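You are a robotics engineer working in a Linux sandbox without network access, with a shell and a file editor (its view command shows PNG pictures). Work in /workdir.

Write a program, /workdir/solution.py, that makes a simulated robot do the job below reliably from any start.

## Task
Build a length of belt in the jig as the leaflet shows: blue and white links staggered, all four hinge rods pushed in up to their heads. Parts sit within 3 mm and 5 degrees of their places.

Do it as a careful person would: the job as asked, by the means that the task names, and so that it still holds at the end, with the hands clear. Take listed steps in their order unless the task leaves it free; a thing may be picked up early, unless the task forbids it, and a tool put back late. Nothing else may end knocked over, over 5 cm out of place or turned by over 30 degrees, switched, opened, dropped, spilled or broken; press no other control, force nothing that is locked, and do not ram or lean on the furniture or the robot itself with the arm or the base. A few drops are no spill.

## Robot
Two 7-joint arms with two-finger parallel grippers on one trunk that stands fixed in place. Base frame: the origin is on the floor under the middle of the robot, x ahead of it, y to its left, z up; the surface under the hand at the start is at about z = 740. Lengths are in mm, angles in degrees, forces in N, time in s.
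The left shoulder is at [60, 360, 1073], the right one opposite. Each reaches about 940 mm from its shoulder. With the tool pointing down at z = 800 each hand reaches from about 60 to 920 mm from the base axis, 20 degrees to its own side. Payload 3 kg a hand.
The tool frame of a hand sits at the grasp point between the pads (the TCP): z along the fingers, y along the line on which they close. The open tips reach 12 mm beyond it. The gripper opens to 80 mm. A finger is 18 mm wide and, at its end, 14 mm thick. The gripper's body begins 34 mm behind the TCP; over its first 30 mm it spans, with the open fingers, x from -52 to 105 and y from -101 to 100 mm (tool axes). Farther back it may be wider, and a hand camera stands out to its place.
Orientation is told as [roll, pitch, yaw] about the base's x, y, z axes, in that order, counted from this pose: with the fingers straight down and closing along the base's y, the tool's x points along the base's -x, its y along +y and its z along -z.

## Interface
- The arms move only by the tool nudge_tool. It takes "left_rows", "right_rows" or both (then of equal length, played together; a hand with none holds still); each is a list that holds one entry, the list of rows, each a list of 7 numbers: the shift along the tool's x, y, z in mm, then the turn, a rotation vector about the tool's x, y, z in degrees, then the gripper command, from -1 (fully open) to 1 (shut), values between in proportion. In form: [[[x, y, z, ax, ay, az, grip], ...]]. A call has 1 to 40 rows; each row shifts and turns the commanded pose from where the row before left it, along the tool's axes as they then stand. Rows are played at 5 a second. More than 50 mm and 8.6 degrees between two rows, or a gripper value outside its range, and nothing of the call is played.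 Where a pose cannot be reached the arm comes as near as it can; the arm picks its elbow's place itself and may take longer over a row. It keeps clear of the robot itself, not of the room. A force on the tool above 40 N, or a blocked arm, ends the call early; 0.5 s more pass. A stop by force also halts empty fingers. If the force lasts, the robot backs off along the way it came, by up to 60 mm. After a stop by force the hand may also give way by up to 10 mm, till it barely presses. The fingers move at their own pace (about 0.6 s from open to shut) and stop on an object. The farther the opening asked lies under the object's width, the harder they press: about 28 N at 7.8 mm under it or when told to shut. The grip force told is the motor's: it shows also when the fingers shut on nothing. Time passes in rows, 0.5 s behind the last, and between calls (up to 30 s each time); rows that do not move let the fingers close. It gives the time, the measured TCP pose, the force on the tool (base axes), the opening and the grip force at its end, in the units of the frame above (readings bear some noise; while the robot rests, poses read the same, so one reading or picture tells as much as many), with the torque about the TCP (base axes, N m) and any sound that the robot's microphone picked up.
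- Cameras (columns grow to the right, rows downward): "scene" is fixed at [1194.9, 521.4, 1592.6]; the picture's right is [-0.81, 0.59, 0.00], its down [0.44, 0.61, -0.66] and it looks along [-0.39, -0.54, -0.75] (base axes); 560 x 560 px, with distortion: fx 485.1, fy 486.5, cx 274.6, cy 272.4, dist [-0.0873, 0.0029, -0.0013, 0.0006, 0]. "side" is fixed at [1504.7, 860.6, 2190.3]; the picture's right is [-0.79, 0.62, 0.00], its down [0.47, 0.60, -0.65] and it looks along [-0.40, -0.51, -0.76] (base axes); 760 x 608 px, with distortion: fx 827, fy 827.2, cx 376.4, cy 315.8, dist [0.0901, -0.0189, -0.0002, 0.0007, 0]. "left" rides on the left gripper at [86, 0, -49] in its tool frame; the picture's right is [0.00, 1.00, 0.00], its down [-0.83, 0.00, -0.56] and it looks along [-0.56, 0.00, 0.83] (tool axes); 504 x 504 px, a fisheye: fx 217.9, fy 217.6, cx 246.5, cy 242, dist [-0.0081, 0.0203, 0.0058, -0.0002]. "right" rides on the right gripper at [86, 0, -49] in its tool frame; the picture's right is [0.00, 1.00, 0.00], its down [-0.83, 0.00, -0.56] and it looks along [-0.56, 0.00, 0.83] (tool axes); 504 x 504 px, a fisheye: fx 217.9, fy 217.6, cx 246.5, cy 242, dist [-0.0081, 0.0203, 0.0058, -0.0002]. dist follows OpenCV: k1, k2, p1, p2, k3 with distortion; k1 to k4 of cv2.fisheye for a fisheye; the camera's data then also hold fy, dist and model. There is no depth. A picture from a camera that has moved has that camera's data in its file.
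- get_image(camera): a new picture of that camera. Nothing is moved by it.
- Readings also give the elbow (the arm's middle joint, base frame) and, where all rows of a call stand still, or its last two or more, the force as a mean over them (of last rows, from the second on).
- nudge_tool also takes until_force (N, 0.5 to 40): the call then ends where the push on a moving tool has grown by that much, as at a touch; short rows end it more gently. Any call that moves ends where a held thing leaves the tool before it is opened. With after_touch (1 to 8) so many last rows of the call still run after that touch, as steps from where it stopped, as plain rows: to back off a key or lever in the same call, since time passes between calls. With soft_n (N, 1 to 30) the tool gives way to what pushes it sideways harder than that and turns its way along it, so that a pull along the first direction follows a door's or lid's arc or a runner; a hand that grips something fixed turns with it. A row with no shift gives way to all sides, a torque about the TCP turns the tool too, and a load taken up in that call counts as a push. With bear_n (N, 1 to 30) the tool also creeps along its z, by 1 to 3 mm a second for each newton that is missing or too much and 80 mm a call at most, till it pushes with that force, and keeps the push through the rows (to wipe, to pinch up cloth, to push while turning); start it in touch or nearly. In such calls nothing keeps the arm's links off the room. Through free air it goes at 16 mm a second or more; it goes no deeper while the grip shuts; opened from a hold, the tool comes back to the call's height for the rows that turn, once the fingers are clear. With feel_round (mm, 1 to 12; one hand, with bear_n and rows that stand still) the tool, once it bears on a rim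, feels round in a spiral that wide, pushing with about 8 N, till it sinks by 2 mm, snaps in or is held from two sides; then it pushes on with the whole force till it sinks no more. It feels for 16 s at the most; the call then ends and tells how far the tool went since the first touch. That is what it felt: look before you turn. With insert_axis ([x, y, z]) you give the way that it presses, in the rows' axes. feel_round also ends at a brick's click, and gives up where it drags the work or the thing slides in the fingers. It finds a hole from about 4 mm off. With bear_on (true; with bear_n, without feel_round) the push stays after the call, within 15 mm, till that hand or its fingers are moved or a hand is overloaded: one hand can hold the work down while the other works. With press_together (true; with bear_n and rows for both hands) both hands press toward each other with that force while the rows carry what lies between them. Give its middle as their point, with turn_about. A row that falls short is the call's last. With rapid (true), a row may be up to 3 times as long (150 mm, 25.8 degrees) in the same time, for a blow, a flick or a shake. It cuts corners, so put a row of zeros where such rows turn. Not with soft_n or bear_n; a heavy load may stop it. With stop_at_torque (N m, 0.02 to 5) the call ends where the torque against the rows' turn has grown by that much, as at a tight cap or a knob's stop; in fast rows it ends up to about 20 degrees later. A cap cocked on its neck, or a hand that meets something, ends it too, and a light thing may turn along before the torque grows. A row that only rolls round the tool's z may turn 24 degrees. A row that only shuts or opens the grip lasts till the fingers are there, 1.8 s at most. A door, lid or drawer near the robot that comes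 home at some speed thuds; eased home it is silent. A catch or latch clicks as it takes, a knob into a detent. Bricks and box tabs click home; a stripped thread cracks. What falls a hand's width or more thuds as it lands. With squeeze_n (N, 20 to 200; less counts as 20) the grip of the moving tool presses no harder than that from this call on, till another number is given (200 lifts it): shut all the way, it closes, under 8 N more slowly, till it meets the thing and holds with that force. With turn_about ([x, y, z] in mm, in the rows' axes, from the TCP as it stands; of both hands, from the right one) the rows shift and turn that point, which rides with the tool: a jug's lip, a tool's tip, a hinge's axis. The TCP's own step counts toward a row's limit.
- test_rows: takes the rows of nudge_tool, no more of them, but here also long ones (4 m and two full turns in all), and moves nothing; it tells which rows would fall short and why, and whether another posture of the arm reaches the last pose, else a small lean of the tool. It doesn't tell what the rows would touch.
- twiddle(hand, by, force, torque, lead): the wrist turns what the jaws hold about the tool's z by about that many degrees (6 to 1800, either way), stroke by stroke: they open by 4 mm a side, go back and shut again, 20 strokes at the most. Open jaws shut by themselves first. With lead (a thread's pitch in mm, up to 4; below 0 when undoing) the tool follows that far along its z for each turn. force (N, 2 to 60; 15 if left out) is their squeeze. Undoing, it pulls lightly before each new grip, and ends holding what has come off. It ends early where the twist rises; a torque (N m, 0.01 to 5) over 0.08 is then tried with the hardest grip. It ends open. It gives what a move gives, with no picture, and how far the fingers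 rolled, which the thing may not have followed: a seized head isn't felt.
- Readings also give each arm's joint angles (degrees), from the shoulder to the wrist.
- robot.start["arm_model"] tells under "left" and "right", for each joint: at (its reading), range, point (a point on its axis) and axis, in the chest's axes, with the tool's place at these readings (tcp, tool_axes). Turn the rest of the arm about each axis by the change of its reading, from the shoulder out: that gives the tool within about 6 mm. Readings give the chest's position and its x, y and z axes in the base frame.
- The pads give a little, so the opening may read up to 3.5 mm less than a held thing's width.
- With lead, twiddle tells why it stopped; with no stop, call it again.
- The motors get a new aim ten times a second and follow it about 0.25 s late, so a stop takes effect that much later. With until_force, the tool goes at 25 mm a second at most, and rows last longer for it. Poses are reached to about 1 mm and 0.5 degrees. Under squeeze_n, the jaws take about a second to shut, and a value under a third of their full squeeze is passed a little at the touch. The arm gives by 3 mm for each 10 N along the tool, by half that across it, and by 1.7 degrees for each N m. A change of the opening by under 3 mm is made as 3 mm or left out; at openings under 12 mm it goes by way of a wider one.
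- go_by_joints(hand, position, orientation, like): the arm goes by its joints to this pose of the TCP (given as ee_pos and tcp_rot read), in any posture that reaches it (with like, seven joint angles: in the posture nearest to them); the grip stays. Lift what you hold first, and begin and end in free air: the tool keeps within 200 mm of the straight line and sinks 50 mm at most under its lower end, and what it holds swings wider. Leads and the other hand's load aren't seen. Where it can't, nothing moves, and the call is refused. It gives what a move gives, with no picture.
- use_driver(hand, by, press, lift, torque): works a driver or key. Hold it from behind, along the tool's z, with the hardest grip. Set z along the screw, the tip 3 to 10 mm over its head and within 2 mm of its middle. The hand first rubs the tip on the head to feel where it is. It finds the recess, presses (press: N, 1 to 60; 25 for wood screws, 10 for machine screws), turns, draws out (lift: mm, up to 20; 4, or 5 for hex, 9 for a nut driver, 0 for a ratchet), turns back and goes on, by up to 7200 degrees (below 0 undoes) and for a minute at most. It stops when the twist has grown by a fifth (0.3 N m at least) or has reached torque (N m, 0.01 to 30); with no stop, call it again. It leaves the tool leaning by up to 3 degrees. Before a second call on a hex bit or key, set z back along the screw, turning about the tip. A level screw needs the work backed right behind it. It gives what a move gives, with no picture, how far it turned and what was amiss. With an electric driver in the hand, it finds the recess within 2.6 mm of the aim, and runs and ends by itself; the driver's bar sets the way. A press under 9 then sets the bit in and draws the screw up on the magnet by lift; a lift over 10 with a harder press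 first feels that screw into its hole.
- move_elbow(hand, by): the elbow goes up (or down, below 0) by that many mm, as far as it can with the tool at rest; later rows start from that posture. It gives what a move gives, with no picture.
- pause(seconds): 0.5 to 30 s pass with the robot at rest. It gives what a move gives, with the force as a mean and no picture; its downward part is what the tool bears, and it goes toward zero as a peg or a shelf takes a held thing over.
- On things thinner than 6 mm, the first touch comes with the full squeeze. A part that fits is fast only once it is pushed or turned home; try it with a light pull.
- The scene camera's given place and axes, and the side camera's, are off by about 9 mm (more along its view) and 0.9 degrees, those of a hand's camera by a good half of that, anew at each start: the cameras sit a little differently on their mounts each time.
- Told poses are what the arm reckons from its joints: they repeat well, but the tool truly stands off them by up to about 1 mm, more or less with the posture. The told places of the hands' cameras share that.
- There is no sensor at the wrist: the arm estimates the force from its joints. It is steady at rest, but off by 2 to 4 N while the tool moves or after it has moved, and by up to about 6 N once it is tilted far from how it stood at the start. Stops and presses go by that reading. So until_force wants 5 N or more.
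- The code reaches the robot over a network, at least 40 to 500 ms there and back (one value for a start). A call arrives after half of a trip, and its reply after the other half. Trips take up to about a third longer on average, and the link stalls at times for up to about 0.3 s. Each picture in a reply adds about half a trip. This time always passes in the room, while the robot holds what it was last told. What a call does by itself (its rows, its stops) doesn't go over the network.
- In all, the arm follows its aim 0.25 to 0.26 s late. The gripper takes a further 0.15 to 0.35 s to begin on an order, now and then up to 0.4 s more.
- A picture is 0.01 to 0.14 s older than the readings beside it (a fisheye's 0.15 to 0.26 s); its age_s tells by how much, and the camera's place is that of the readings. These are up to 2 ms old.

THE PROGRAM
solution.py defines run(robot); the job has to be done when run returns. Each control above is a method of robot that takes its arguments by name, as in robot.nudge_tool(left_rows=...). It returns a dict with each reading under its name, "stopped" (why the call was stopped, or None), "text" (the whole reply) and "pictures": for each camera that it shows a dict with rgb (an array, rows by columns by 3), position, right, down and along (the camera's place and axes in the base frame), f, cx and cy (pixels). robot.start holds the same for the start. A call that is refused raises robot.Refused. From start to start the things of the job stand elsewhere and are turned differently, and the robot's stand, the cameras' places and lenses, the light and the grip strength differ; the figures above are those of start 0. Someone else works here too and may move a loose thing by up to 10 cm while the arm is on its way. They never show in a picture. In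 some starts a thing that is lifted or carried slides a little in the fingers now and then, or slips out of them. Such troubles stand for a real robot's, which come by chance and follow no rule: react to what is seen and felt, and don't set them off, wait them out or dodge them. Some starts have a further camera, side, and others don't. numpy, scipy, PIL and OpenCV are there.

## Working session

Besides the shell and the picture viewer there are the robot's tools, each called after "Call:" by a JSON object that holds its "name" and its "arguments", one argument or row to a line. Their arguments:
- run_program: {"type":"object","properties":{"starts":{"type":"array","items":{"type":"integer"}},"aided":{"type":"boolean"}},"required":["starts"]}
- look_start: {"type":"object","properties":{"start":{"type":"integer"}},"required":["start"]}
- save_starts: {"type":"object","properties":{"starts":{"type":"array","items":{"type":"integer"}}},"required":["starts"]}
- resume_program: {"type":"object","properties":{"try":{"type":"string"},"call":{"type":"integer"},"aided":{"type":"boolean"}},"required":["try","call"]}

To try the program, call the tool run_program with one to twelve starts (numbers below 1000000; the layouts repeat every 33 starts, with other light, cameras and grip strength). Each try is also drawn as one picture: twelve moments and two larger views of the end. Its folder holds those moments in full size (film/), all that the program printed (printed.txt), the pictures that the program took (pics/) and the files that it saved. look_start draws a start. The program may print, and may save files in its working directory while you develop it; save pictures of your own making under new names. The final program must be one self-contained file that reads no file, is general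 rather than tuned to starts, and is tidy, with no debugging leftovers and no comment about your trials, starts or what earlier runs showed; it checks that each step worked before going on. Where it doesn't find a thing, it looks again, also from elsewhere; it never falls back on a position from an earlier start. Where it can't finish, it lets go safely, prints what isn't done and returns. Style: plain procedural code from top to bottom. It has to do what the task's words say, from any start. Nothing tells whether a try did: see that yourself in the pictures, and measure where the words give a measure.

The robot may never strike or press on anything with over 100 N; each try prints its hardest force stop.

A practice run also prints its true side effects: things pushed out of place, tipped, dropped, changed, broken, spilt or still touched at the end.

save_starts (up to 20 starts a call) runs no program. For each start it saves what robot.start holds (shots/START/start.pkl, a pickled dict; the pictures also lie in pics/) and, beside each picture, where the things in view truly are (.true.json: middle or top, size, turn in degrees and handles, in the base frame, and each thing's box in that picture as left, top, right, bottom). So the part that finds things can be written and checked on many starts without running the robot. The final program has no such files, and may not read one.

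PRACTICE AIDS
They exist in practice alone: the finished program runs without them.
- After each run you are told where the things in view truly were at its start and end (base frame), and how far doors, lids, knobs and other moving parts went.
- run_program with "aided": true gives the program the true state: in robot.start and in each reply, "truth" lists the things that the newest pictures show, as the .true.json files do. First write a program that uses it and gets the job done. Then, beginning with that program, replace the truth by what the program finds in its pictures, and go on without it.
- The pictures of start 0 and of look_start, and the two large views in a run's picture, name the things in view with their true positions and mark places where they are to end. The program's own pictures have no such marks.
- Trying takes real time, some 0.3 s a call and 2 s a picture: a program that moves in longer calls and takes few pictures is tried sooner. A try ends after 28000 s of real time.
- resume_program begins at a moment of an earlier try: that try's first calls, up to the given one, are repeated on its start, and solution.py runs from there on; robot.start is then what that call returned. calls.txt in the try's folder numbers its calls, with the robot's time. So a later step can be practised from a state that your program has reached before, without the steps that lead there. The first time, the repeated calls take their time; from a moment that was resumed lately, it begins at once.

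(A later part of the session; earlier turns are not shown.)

View /workdir/runs/003_start4/pics/000_left.png

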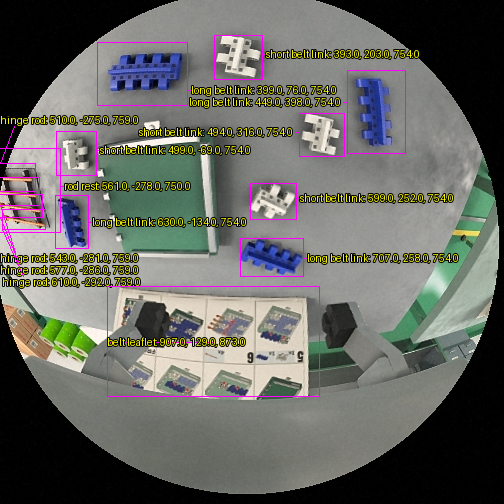

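```bash
cd /workdir; mkdir -p dev; cat > dev/base.py <<'E'
import numpy as np, cv2, pickle, json
from scipy.spatial.transform import Rotation as Rot
R0=np.diag([-1.,1,-1])
def ori(yaw=0,pitch=0,roll=0): return Rot.from_euler('xyz',[roll,pitch,yaw],degrees=True).as_matrix()@R0
class S: pass
def init(robot):
    S.robot=robot; S.last=robot.start; S.grip={'left':-1,'right':-1}; S.shots=[]
def pose(h):
    r=S.last[h+'_tcp_rot']; return np.array(S.last[h+'_ee_pos']),ori(r[2],r[1],r[0])
def rows_to(p0,Ra,p1,Rb,g,step=40,turn=8):
    rv=Rot.from_matrix(Ra.T@Rb).as_rotvec(degrees=True)
    n=max(1,int(np.ceil(max(np.linalg.norm(p1-p0)/step,np.linalg.norm(rv)/turn))))
    rows=[];R=Ra
    for i in range(n):
        rows.append([*(R.T@(p1-p0)/n),*(rv/n),g]); R=R@Rot.from_rotvec(rv/n,degrees=True).as_matrix()
    return [[float(x) for x in r] for r in rows]
def move(h,p,R=None,g=None,step=40,**kw):
    p0,Ra=pose(h)
    if R is None:R=Ra
    if g is not None:S.grip[h]=g
    rows=rows_to(p0,Ra,np.array(p,float),R,S.grip[h],step)
    for i in range(0,len(rows),40):
        S.last=S.robot.nudge_tool(**{h+'_rows':[rows[i:i+40]]},**kw)
    q,Q=pose(h)
    print('move',h,np.round(p,1),'->',q,'err',np.round(q-p,1),np.round(Rot.from_matrix(Q@R.T).as_rotvec(degrees=True),2),S.last['stopped'],S.last['clock'],list(S.last.get('pictures',{})))
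    return S.last
def shot(h,tag=''):
    r=S.robot.get_image(camera=h)
    S.shots.append(dict(tag=tag,hand=h,pic=r['pictures'][h],read={k:v for k,v in r.items() if k!='pictures'},last={k:v for k,v in S.last.items() if k!='pictures'}))
    return r
def dump(): pickle.dump(S.shots,open('shots.pkl','wb'))
CAMP=np.array([86,0,-49.]); CAMZ=np.array([-0.5616,0,0.8274])
E
cat dev/base.py > solution.py; cat >> solution.py <<'E'
def run(robot):
    init(robot)
    print(robot.start['truth'])
    h='left'
    r=shot(h); print(r['text']); print(r.keys())
    # leaflet
    c=np.array([907,129,0.]); yaw=-2
    Z=Rot.from_euler('z',yaw,degrees=True).as_matrix()
    R=ori(yaw,-25)
    n=np.array([-0.89,0,0.455]); up=np.array([0.455,0,0.89])
    foot=np.array([-96,0,740.])
    for v,us,d in((150,[0],230),(225,[157,52,-52,-157],135),(120,[-157,-52,52,157],135)):
        for u in us:
            cam=c+Z@(foot+up*v+n*d+np.array([0,u,0]))
            r=move(h,cam-R@CAMP,R)
            shot(h,'leaf')
    print(r['text'])
    move(h,[600,150,950],ori(0))
    for p,y in(((600,70,880),0),((560,70,830),0),((600,70,830),90),((600,40,830),-90),((600,100,830),-90),((600,252,800),63),((600,252,800),-27),((700,258,800),-24),((700,258,800),66)):
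        move(h,p,ori(y)); shot(h,'obj')
    move(h,[550,300,1000],ori(0))
    h='right'
    for p,y in(((560,-280,850),-10),((560,-330,810),-10),((560,-330,810),80),((560,-100,830),-10),((560,-60,830),80)):
        move(h,p,ori(y)); shot(h,'obj')
    dump()
E
```

```text
(no output)
```

Call:
{"name": "run_program", "arguments": {
  "starts": [4],
  "aided": true
}}

```text
start 4: the program ran to its end; ended at 59 s after 49 calls; force stops 0; side effects: none; picture: runs/004_start4/film.png
truly, at the start (base frame, mm): long belt link middle [399.0, 76.0, 754.0], turned 80.0 degrees; short belt link middle [393.0, 203.0, 754.0], turned 168.0 degrees; long belt link middle [449.0, 398.0, 754.0], turned 14.0 degrees; short belt link middle [494.0, 316.0, 754.0], turned 174.0 degrees; long belt link middle [707.0, 258.0, 754.0], turned -114.0 degrees; short belt link middle [599.0, 252.0, 754.0], turned 63.0 degrees; long belt link middle [630.0, -134.0, 754.0], turned 167.0 degrees; short belt link middle [499.0, -69.0, 754.0], turned 171.0 degrees; hinge rod middle [510.0, -275.0, 759.0], turned -100.0 degrees; hinge rod middle [543.0, -281.0, 759.0], turned -100.0 degrees; hinge rod middle [577.0, -286.0, 759.0], turned -100.0 degrees; hinge rod middle [610.0, -292.0, 759.0], turned -100.0 degrees; rod rest middle [561.0, -278.0, 750.0], turned -100.0 degrees; belt leaflet middle [907.0, 129.0, 873.0], turned -92.0 degrees
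truly, at the end (base frame, mm): long belt link middle [399.0, 76.0, 754.0], turned 80.0 degrees; short belt link middle [393.0, 203.0, 754.0], turned 168.0 degrees; long belt link middle [449.0, 398.0, 754.0], turned 14.0 degrees; short belt link middle [494.0, 316.0, 754.0], turned 174.0 degrees; long belt link middle [707.0, 258.0, 754.0], turned -114.0 degrees; short belt link middle [599.0, 252.0, 754.0], turned 63.0 degrees; long belt link middle [630.0, -134.0, 754.0], turned 167.0 degrees; short belt link middle [499.0, -69.0, 754.0], turned 171.0 degrees; hinge rod middle [510.0, -275.0, 759.0], turned -100.0 degrees; hinge rod middle [543.0, -281.0, 759.0], turned -100.0 degrees; hinge rod middle [577.0, -286.0, 759.0], turned -100.0 degrees; hinge rod middle [610.0, -292.0, 759.0], turned -100.0 degrees; rod rest middle [561.0, -278.0, 750.0], turned -100.0 degrees; belt leaflet middle [907.0, 129.0, 873.0], turned -92.0 degrees
ve left [849.6 288.1 900.2] -> [849.5 288.6 900.1] err [-0.1  0.5 -0.1] [-0.09  0.1  -0.04] None 18.3 []
clock: 18.3
left_ee_pos: [849.5, 288.6, 900.1]
left_tcp_rot: [-0.1, -24.9, -2.0]
left_wrist_force: [0.7, 0.2, 1.4]
left_wrist_torque: [-0.07, -0.07, -0.09]
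left_opening: 80.0
left_grasp_force: 0.1
left_joint angles: [5.0, 44.8, 0.2, 86.0, -3.5, 24.5, 6.0]
left_elbow: [340.0, 334.9, 1238.9]
right_ee_pos: [612.8, -263.9, 1013.6]
right_tcp_rot: [0.1, 0.1, 0.0]
right_wrist_force: [-0.1, 0.0, -0.7]
right_wrist_torque: [0.03, -0.12, 0.06]
right_opening: 80.0
right_grasp_force: 0.2
right_joint angles: [5.0, 5.8, 5.0, 120.1, -0.5, 54.2, 10.2]
right_elbow: [172.9, -343.1, 1379.1]
left joints allow a turn about the tool's z of: [240.0, -140.0]
chest position: [-0.0, 0.3, 1073.0]
chest axes: [[1.0, 0.0001, 0.0], [-0.0001, 1.0, -0.0001], [0.0, 0.0001, 1.0]]
move left [600 150 950] -> [600.2 149.4 948.6] err [ 0.2 -0.6 -1.4] [0.3 0.  0.3] None 21.6 []
move left [600  70 880] -> [599.7  69.9 880.4] err [-0.3 -0.1  0.4] [-0.  -0.1 -0.1] None 22.9 []
move left [560  70 830] -> [560.7  70.6 829.7] err [ 0.7  0.6 -0.3] [-0.2 -0.2 -0.1] None 24.1 []
move left [600  70 830] -> [600.2  69.6 829.5] err [ 0.2 -0.4 -0.5] [0.1 0.3 0.3] None 27.5 []
move left [600  40 830] -> [599.4  63.1 830. ] err [-0.6 23.1  0. ] [-1.70e-01  8.00e-02 -1.39e+02] None 30.4 []
move left [600 100 830] -> [599.2  62.1 830.1] err [ -0.8 -37.9   0.1] [-1.700e-01  8.000e-02 -1.385e+02] None 32.2 []
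move left [600 252 800] -> [600.5 252.5 800.1] err [0.5 0.5 0.1] [-0.09 -0.18  0.  ] None 34.9 []
move left [600 252 800] -> [599.6 252.4 799.9] err [-0.4  0.4 -0.1] [ 0.05  0.09 -0.3 ] None 38.2 []
move left [700 258 800] -> [700.4 258.4 800.4] err [0.4 0.4 0.4] [-0.06  0.36  0.  ] None 39.7 []
move left [700 258 800] -> [700.2 258.9 800. ] err [0.2 0.9 0. ] [ 0.05 -0.13  0.5 ] None 43.0 []
move left [ 550  300 1000] -> [549.7 300.  998.3] err [-0.3  0.  -1.7] [-0.  -0.3 -0.1] None 45.7 []
move right [ 560 -280  850] -> [ 559.1 -279.4  850.4] err [-0.9  0.6  0.4] [-0.21 -0.06  0.2 ] None 47.4 []
move right [ 560 -330  810] -> [ 560.2 -329.9  810.1] err [0.2 0.1 0.1] [ 0.23  0.16 -0.2 ] None 48.7 []
move right [ 560 -330  810] -> [ 560.4 -330.8  809.9] err [ 0.4 -0.8 -0.1] [0.12 0.08 0.2 ] None 52.0 []
move right [ 560 -100  830] -> [ 560.3 -100.   829. ] err [ 0.3  0.  -1. ] [-0.51 -0.01 -0.6 ] None 55.3 []
move right [560 -60 830] -> [560.5 -59.8 830.3] err [0.5 0.2 0.3] [ 0.46 -0.28  0.6 ] None 58.6 []
```

```bash
cd /workdir; ls runs/004_start4 runs/004_start4/pics; head -c 5000 runs/004_start4/printed.txt | cut -c1-600; cat runs/004_start4/calls.txt | head -8 | cut -c1-300
cat > dev/mont.py <<'E'
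import cv2,numpy as np,pickle,sys
def mont(ims,cols,out,sc=1):
    ims=[cv2.imread(f) if isinstance(f,str) else f for f in ims]
    ims=[cv2.resize(i,None,fx=sc,fy=sc,interpolation=cv2.INTER_CUBIC if sc>1 else cv2.INTER_AREA) for i in ims]
    while len(ims)%cols: ims.append(ims[0]*0)
    cv2.imwrite(out,np.vstack([np.hstack(ims[i:i+cols]) for i in range(0,len(ims),cols)]))
E
cd dev; python3 -c "
from mont import *
sh=pickle.load(open('../runs/004_start4/shots.pkl','rb'))
ims=[s['pic']['rgb'][::-1,::-1,::-1] for s in sh]
mont(ims[1:2],1,'../v/a.png',2.5)
mont([i[120:400,110:390] for i in ims[2:10]],4,'../v/b.png',1.8)
"
```

```text
runs/004_start4:
calls.txt
film
film.png
pics
printed.txt
shots.pkl
solution.py

runs/004_start4/pics:
000_left.json
000_left.png
000_right.json
000_right.png
000_scene.json
000_scene.png
000_side.json
000_side.png
001_left.json
001_left.png
003_left.json
003_left.png
005_left.json
005_left.png
008_left.json
008_left.png
010_left.json
010_left.png
012_left.json
012_left.png
015_left.json
015_left.png
017_left.json
017_left.png
019_left.json
019_left.png
022_left.json
022_left.png
025_left.json
025_left.png
028_left.json
028_left.png
030_left.json
030_left.png
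033_left.json
033_left.png
035_left.json
035_left.png
037_left.json
037_left.png
040_left.json
040_left.png
042_left.json
042_left.png
044_left.json
044_left.png
048_right.json
048_right.png
050_right.json
050_right.png
053_right.json
053_right.png
055_right.json
055_right.png
058_right.json
058_right.png
[{'name': 'long belt link', 'centre': [399.0, 76.0, 754.0], 'size': [99.0, 52.0, 28.0], 'yaw': 80.0, 'tilt': 0, 'foot_top_z': [740.0, 768.0]}, {'name': 'short belt link', 'centre': [393.0, 203.0, 754.0], 'size': [49.0, 52.0, 28.0], 'yaw': 168.0, 'tilt': 0, 'foot_top_z': [740.0, 768.0]}, {'name': 'long belt link', 'centre': [449.0, 398.0, 754.0], 'size': [99.0, 52.0, 28.0], 'yaw': 14.0, 'tilt': 0, 'foot_top_z': [740.0, 768.0]}, {'name': 'short belt link', 'centre': [494.0, 316.0, 754.0], 'size': [49.0, 52.0, 28.0], 'yaw': 174.0, 'tilt': 0, 'foot_top_z': [740.0, 768.0]}, {'name': 'long belt link
taken
dict_keys(['stopped', 'text', 'taken', 'truth', 'pictures'])
move left [773.3 133.7 970.1] -> [773.3 134.2 970.4] err [0.  0.5 0.3] [0.01 0.3  0.1 ] None 2.1 []
move left [897.4 286.4 993.6] -> [897.5 284.5 994.2] err [ 0.1 -1.9  0.6] [-0.19 -0.39 -0.09] None 4.8 []
move left [893.7 181.5 993.6] -> [893.3 184.4 992.9] err [-0.4  2.9 -0.7] [ 0.18 -0.11 -0.02] None 7.1 []
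move left [890.1  77.6 993.6] -> [890.2  77.  994.5] err [ 0.1 -0.6  0.9] [ 0.09 -0.1  -0.06] None 8.8 []
move left [886.4 -27.4 993.6] -> [888.2  66.1 993. ] err [ 1.8 93.5 -0.6] [ 0.09 -0.   -0.06] None 10.8 []
move left [838.7 -25.7 900.2] -> [839.1 -25.8 900.9] err [ 0.4 -0.1  0.7] [ 0.18 -0.11  0.08] None 12.6 []
move left [842.3  79.2 900.2] -> [842.7  77.7 899.8] err [ 0.4 -1.5 -0.4] [-0.18  0.11 -0.08] None 14.9 []
move left [846.  183.2 900.2] -> [845.7 183.8 900.3] err [-0.3  0.6  0.1] [-0.18  0.11 -0.08] None 16.6 []
move left [849.6 288.1 900.2] -> [849.5 288.6 900.1] err [-0.1  0.5 -0.1] [-0.09  0.1  -0.04] None 18.3 []
clock: 18.3
left_ee_pos: [849.5, 288.6, 900.1]
left_tcp_rot: [-0.1, -24.9, -2.0]
left_wrist_force: [0.7, 0.2, 1.4]
left_wrist_torque: [-0.07, -0.07, -0.09]
left_opening: 80.0
left_grasp_force: 0.1
left_joint angles: [5.0, 44.8, 0.2, 86.0, -3.5, 24.5, 6.0]
left_elbow: [340.0, 334.9, 1238.9]
right_ee_pos: [612.8, -263.9, 1013.6]
right_tcp_rot: [0.1, 0.1, 0.0]
right_wrist_force: [-0.1, 0.0, -0.7]
right_wrist_torque: [0.03, -0.12, 0.06]
right_opening: 80.0
right_grasp_force: 0.2
right_joint angles: [5.0, 5.8, 5.0, 120.1, -0.5, 54.2, 10.2]
right_elbow: [172.9, -343.1, 1379.1]
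left joints allow a turn about the tool's z of: [240.0, -140.0]
chest position: [-0.0, 0.3, 1073.0]
chest axes: [[1.0, 0.0001, 0.0], [-0.0001, 1.0, -0.0001], [0.0, 0.0001, 1.0]]
move left [600 150 950] -> [600.2 149.4 948.6] err [ 0.2 -0.6 -1.4] [0.3 0.  0.3] None 21.6 []
move left [600  70 880] -> [599.7  69.9 880.4] err [-0.3 -0.1  0.4] [-0.  -0.1 -0.1] None 22.9 []
move left [560  70 830] -> [560.7  70.6 829.7] err [ 0.7  0.6 -0.3] [-0.2 -0.2 -0.1] None 24.1 []
move left [600  70 830] -> [600.2  69.6 829.5] err [ 0.2 -0.4 -0.5] [0.1 0.3 0.3] None 27.5 []
move left [600  40 830] -> [599.4  63.1 830. ] err [-0.6 23.1  0. ] [-1.70e-01  8.00e-02 -1.39e+02] None 30.4 []
move left [600 100 830] -> [599.2  62.1 830.1] err [ -0.8 -37.9   0.1] [-1.700e-01  8.000e-02 -1.385e+02] None 32.2 []
move left [600 252 800] -> [600.5 252.5 800.1] err [0.5 0.5 0.1] [-0.09 -0.18  0.  ] None 34.9 []
move left [600 252 800] -> [599.6 252.4 799.9] err [-0.4  0.4 -0.1] [ 0.05  0.09 -0.3 ] None 38.2 []
move left [700 258 800] -> [700.4 258.4 800.4] err [0.4 0.4 0.4] [-0.06  0.36  0.  ] None 39.7 []
move left [700 258 800] -> [700.2 258.9 800. ] err [0.2 0.9 0. ] [ 0.05 -0.13  0.5 ] None 43.0 []
move left [ 550  300 1000] -> [549.7 300.  998.3] err [-0.3  0.  -1.7] [-0.  -0.3 -0.1] None 45.7 []
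move right [ 560 -280  850] -> [ 559.1 -279.4  850.4] err [-0.9  0.6  0.4] [-0.21 -0.06  0.2 ] None
1 0.2 s get_image
2 2.1 s nudge_tool
3 2.3 s get_image
4 4.8 s nudge_tool
5 5.0 s get_image
6 7.1 s nudge_tool
7 7.2 s get_image
8 8.8 s nudge_tool
```

View /workdir/v/a.png

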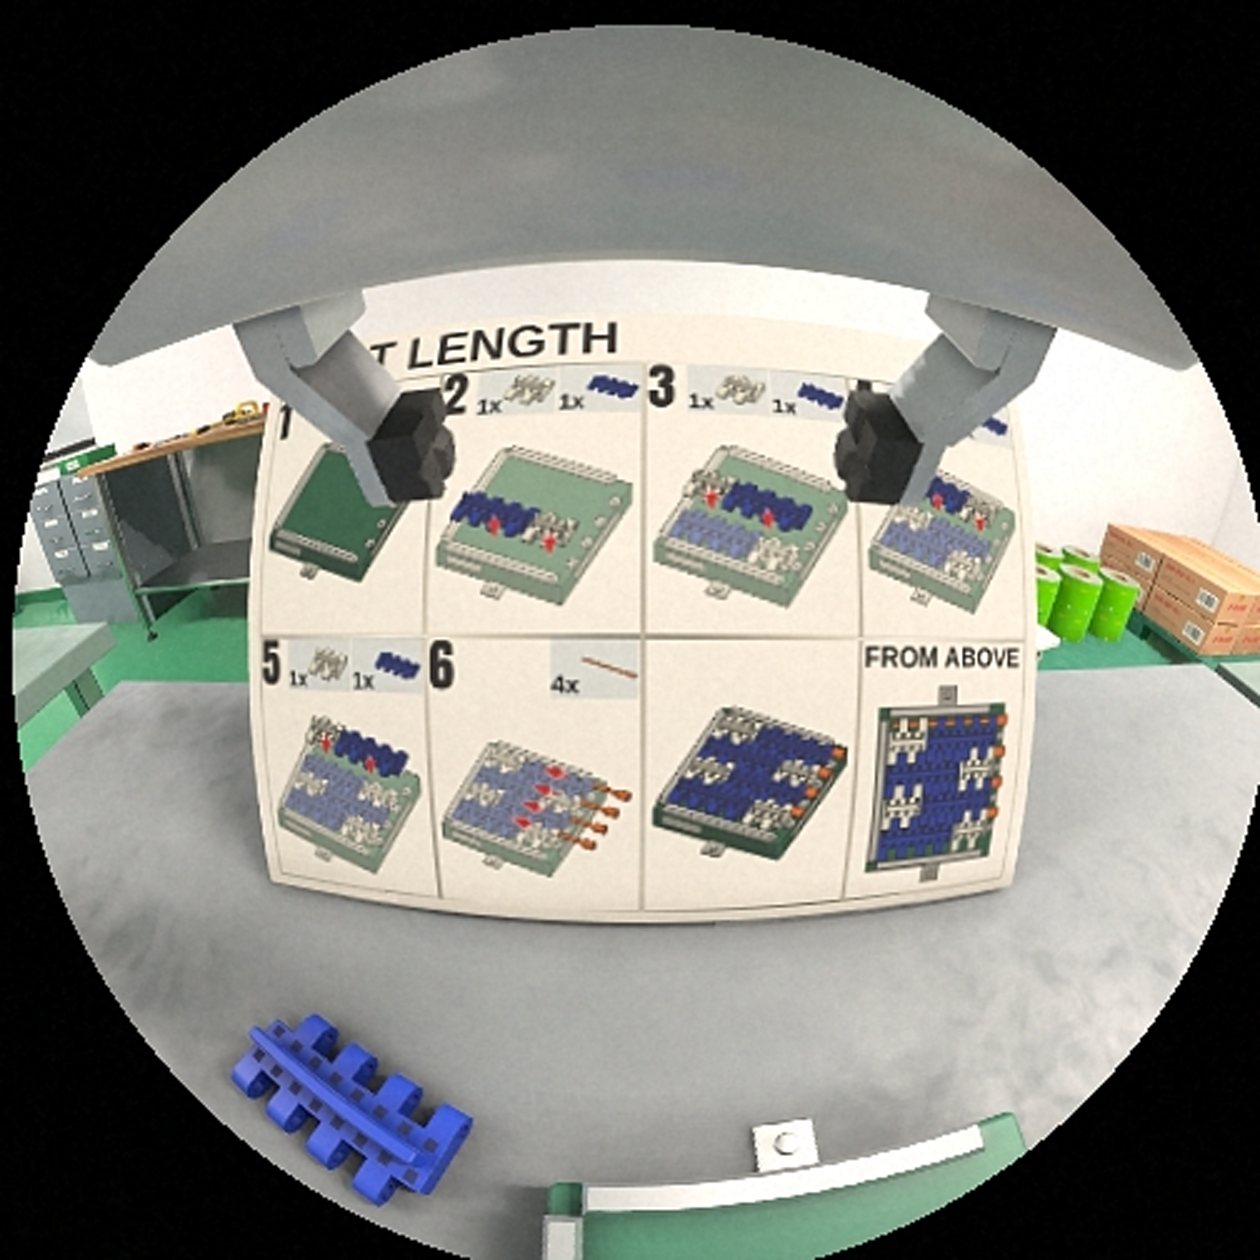

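View /workdir/v/b.png

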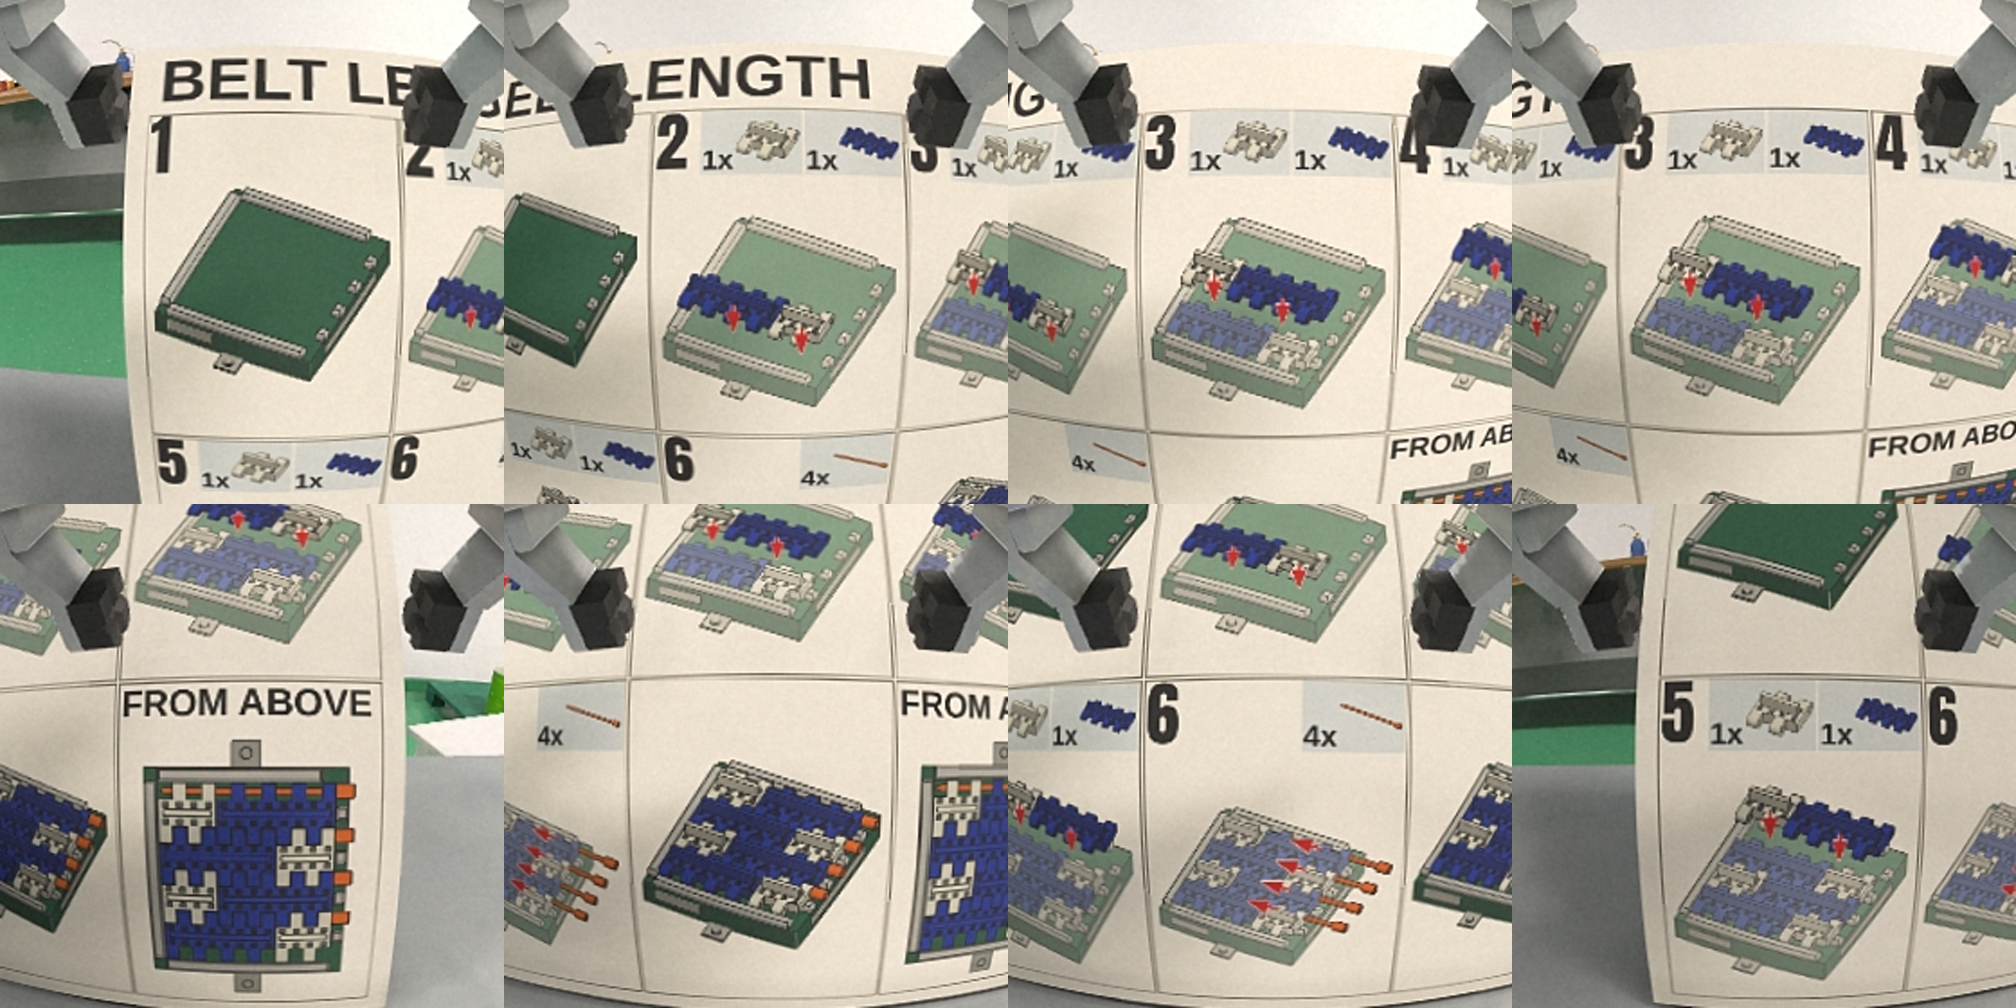

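```bash
cd /workdir/dev; python3 -c "
from mont import *
sh=pickle.load(open('../runs/004_start4/shots.pkl','rb'))
ims=[s['pic']['rgb'][::-1,::-1,::-1] for s in sh]
print(len(ims))
mont([ims[i] for i in (10,11,12,13)],2,'../v/a.png',2)
mont([i[130:400,110:400] for i in ims[15:19]],2,'../v/b.png',3.2)
mont([ims[i] for i in (20,21,22,23)],2,'../v/c.png',2)
mont([ims[6][220:400,165:345]],1,'../v/d.png',6)
"
```

```text
24
```

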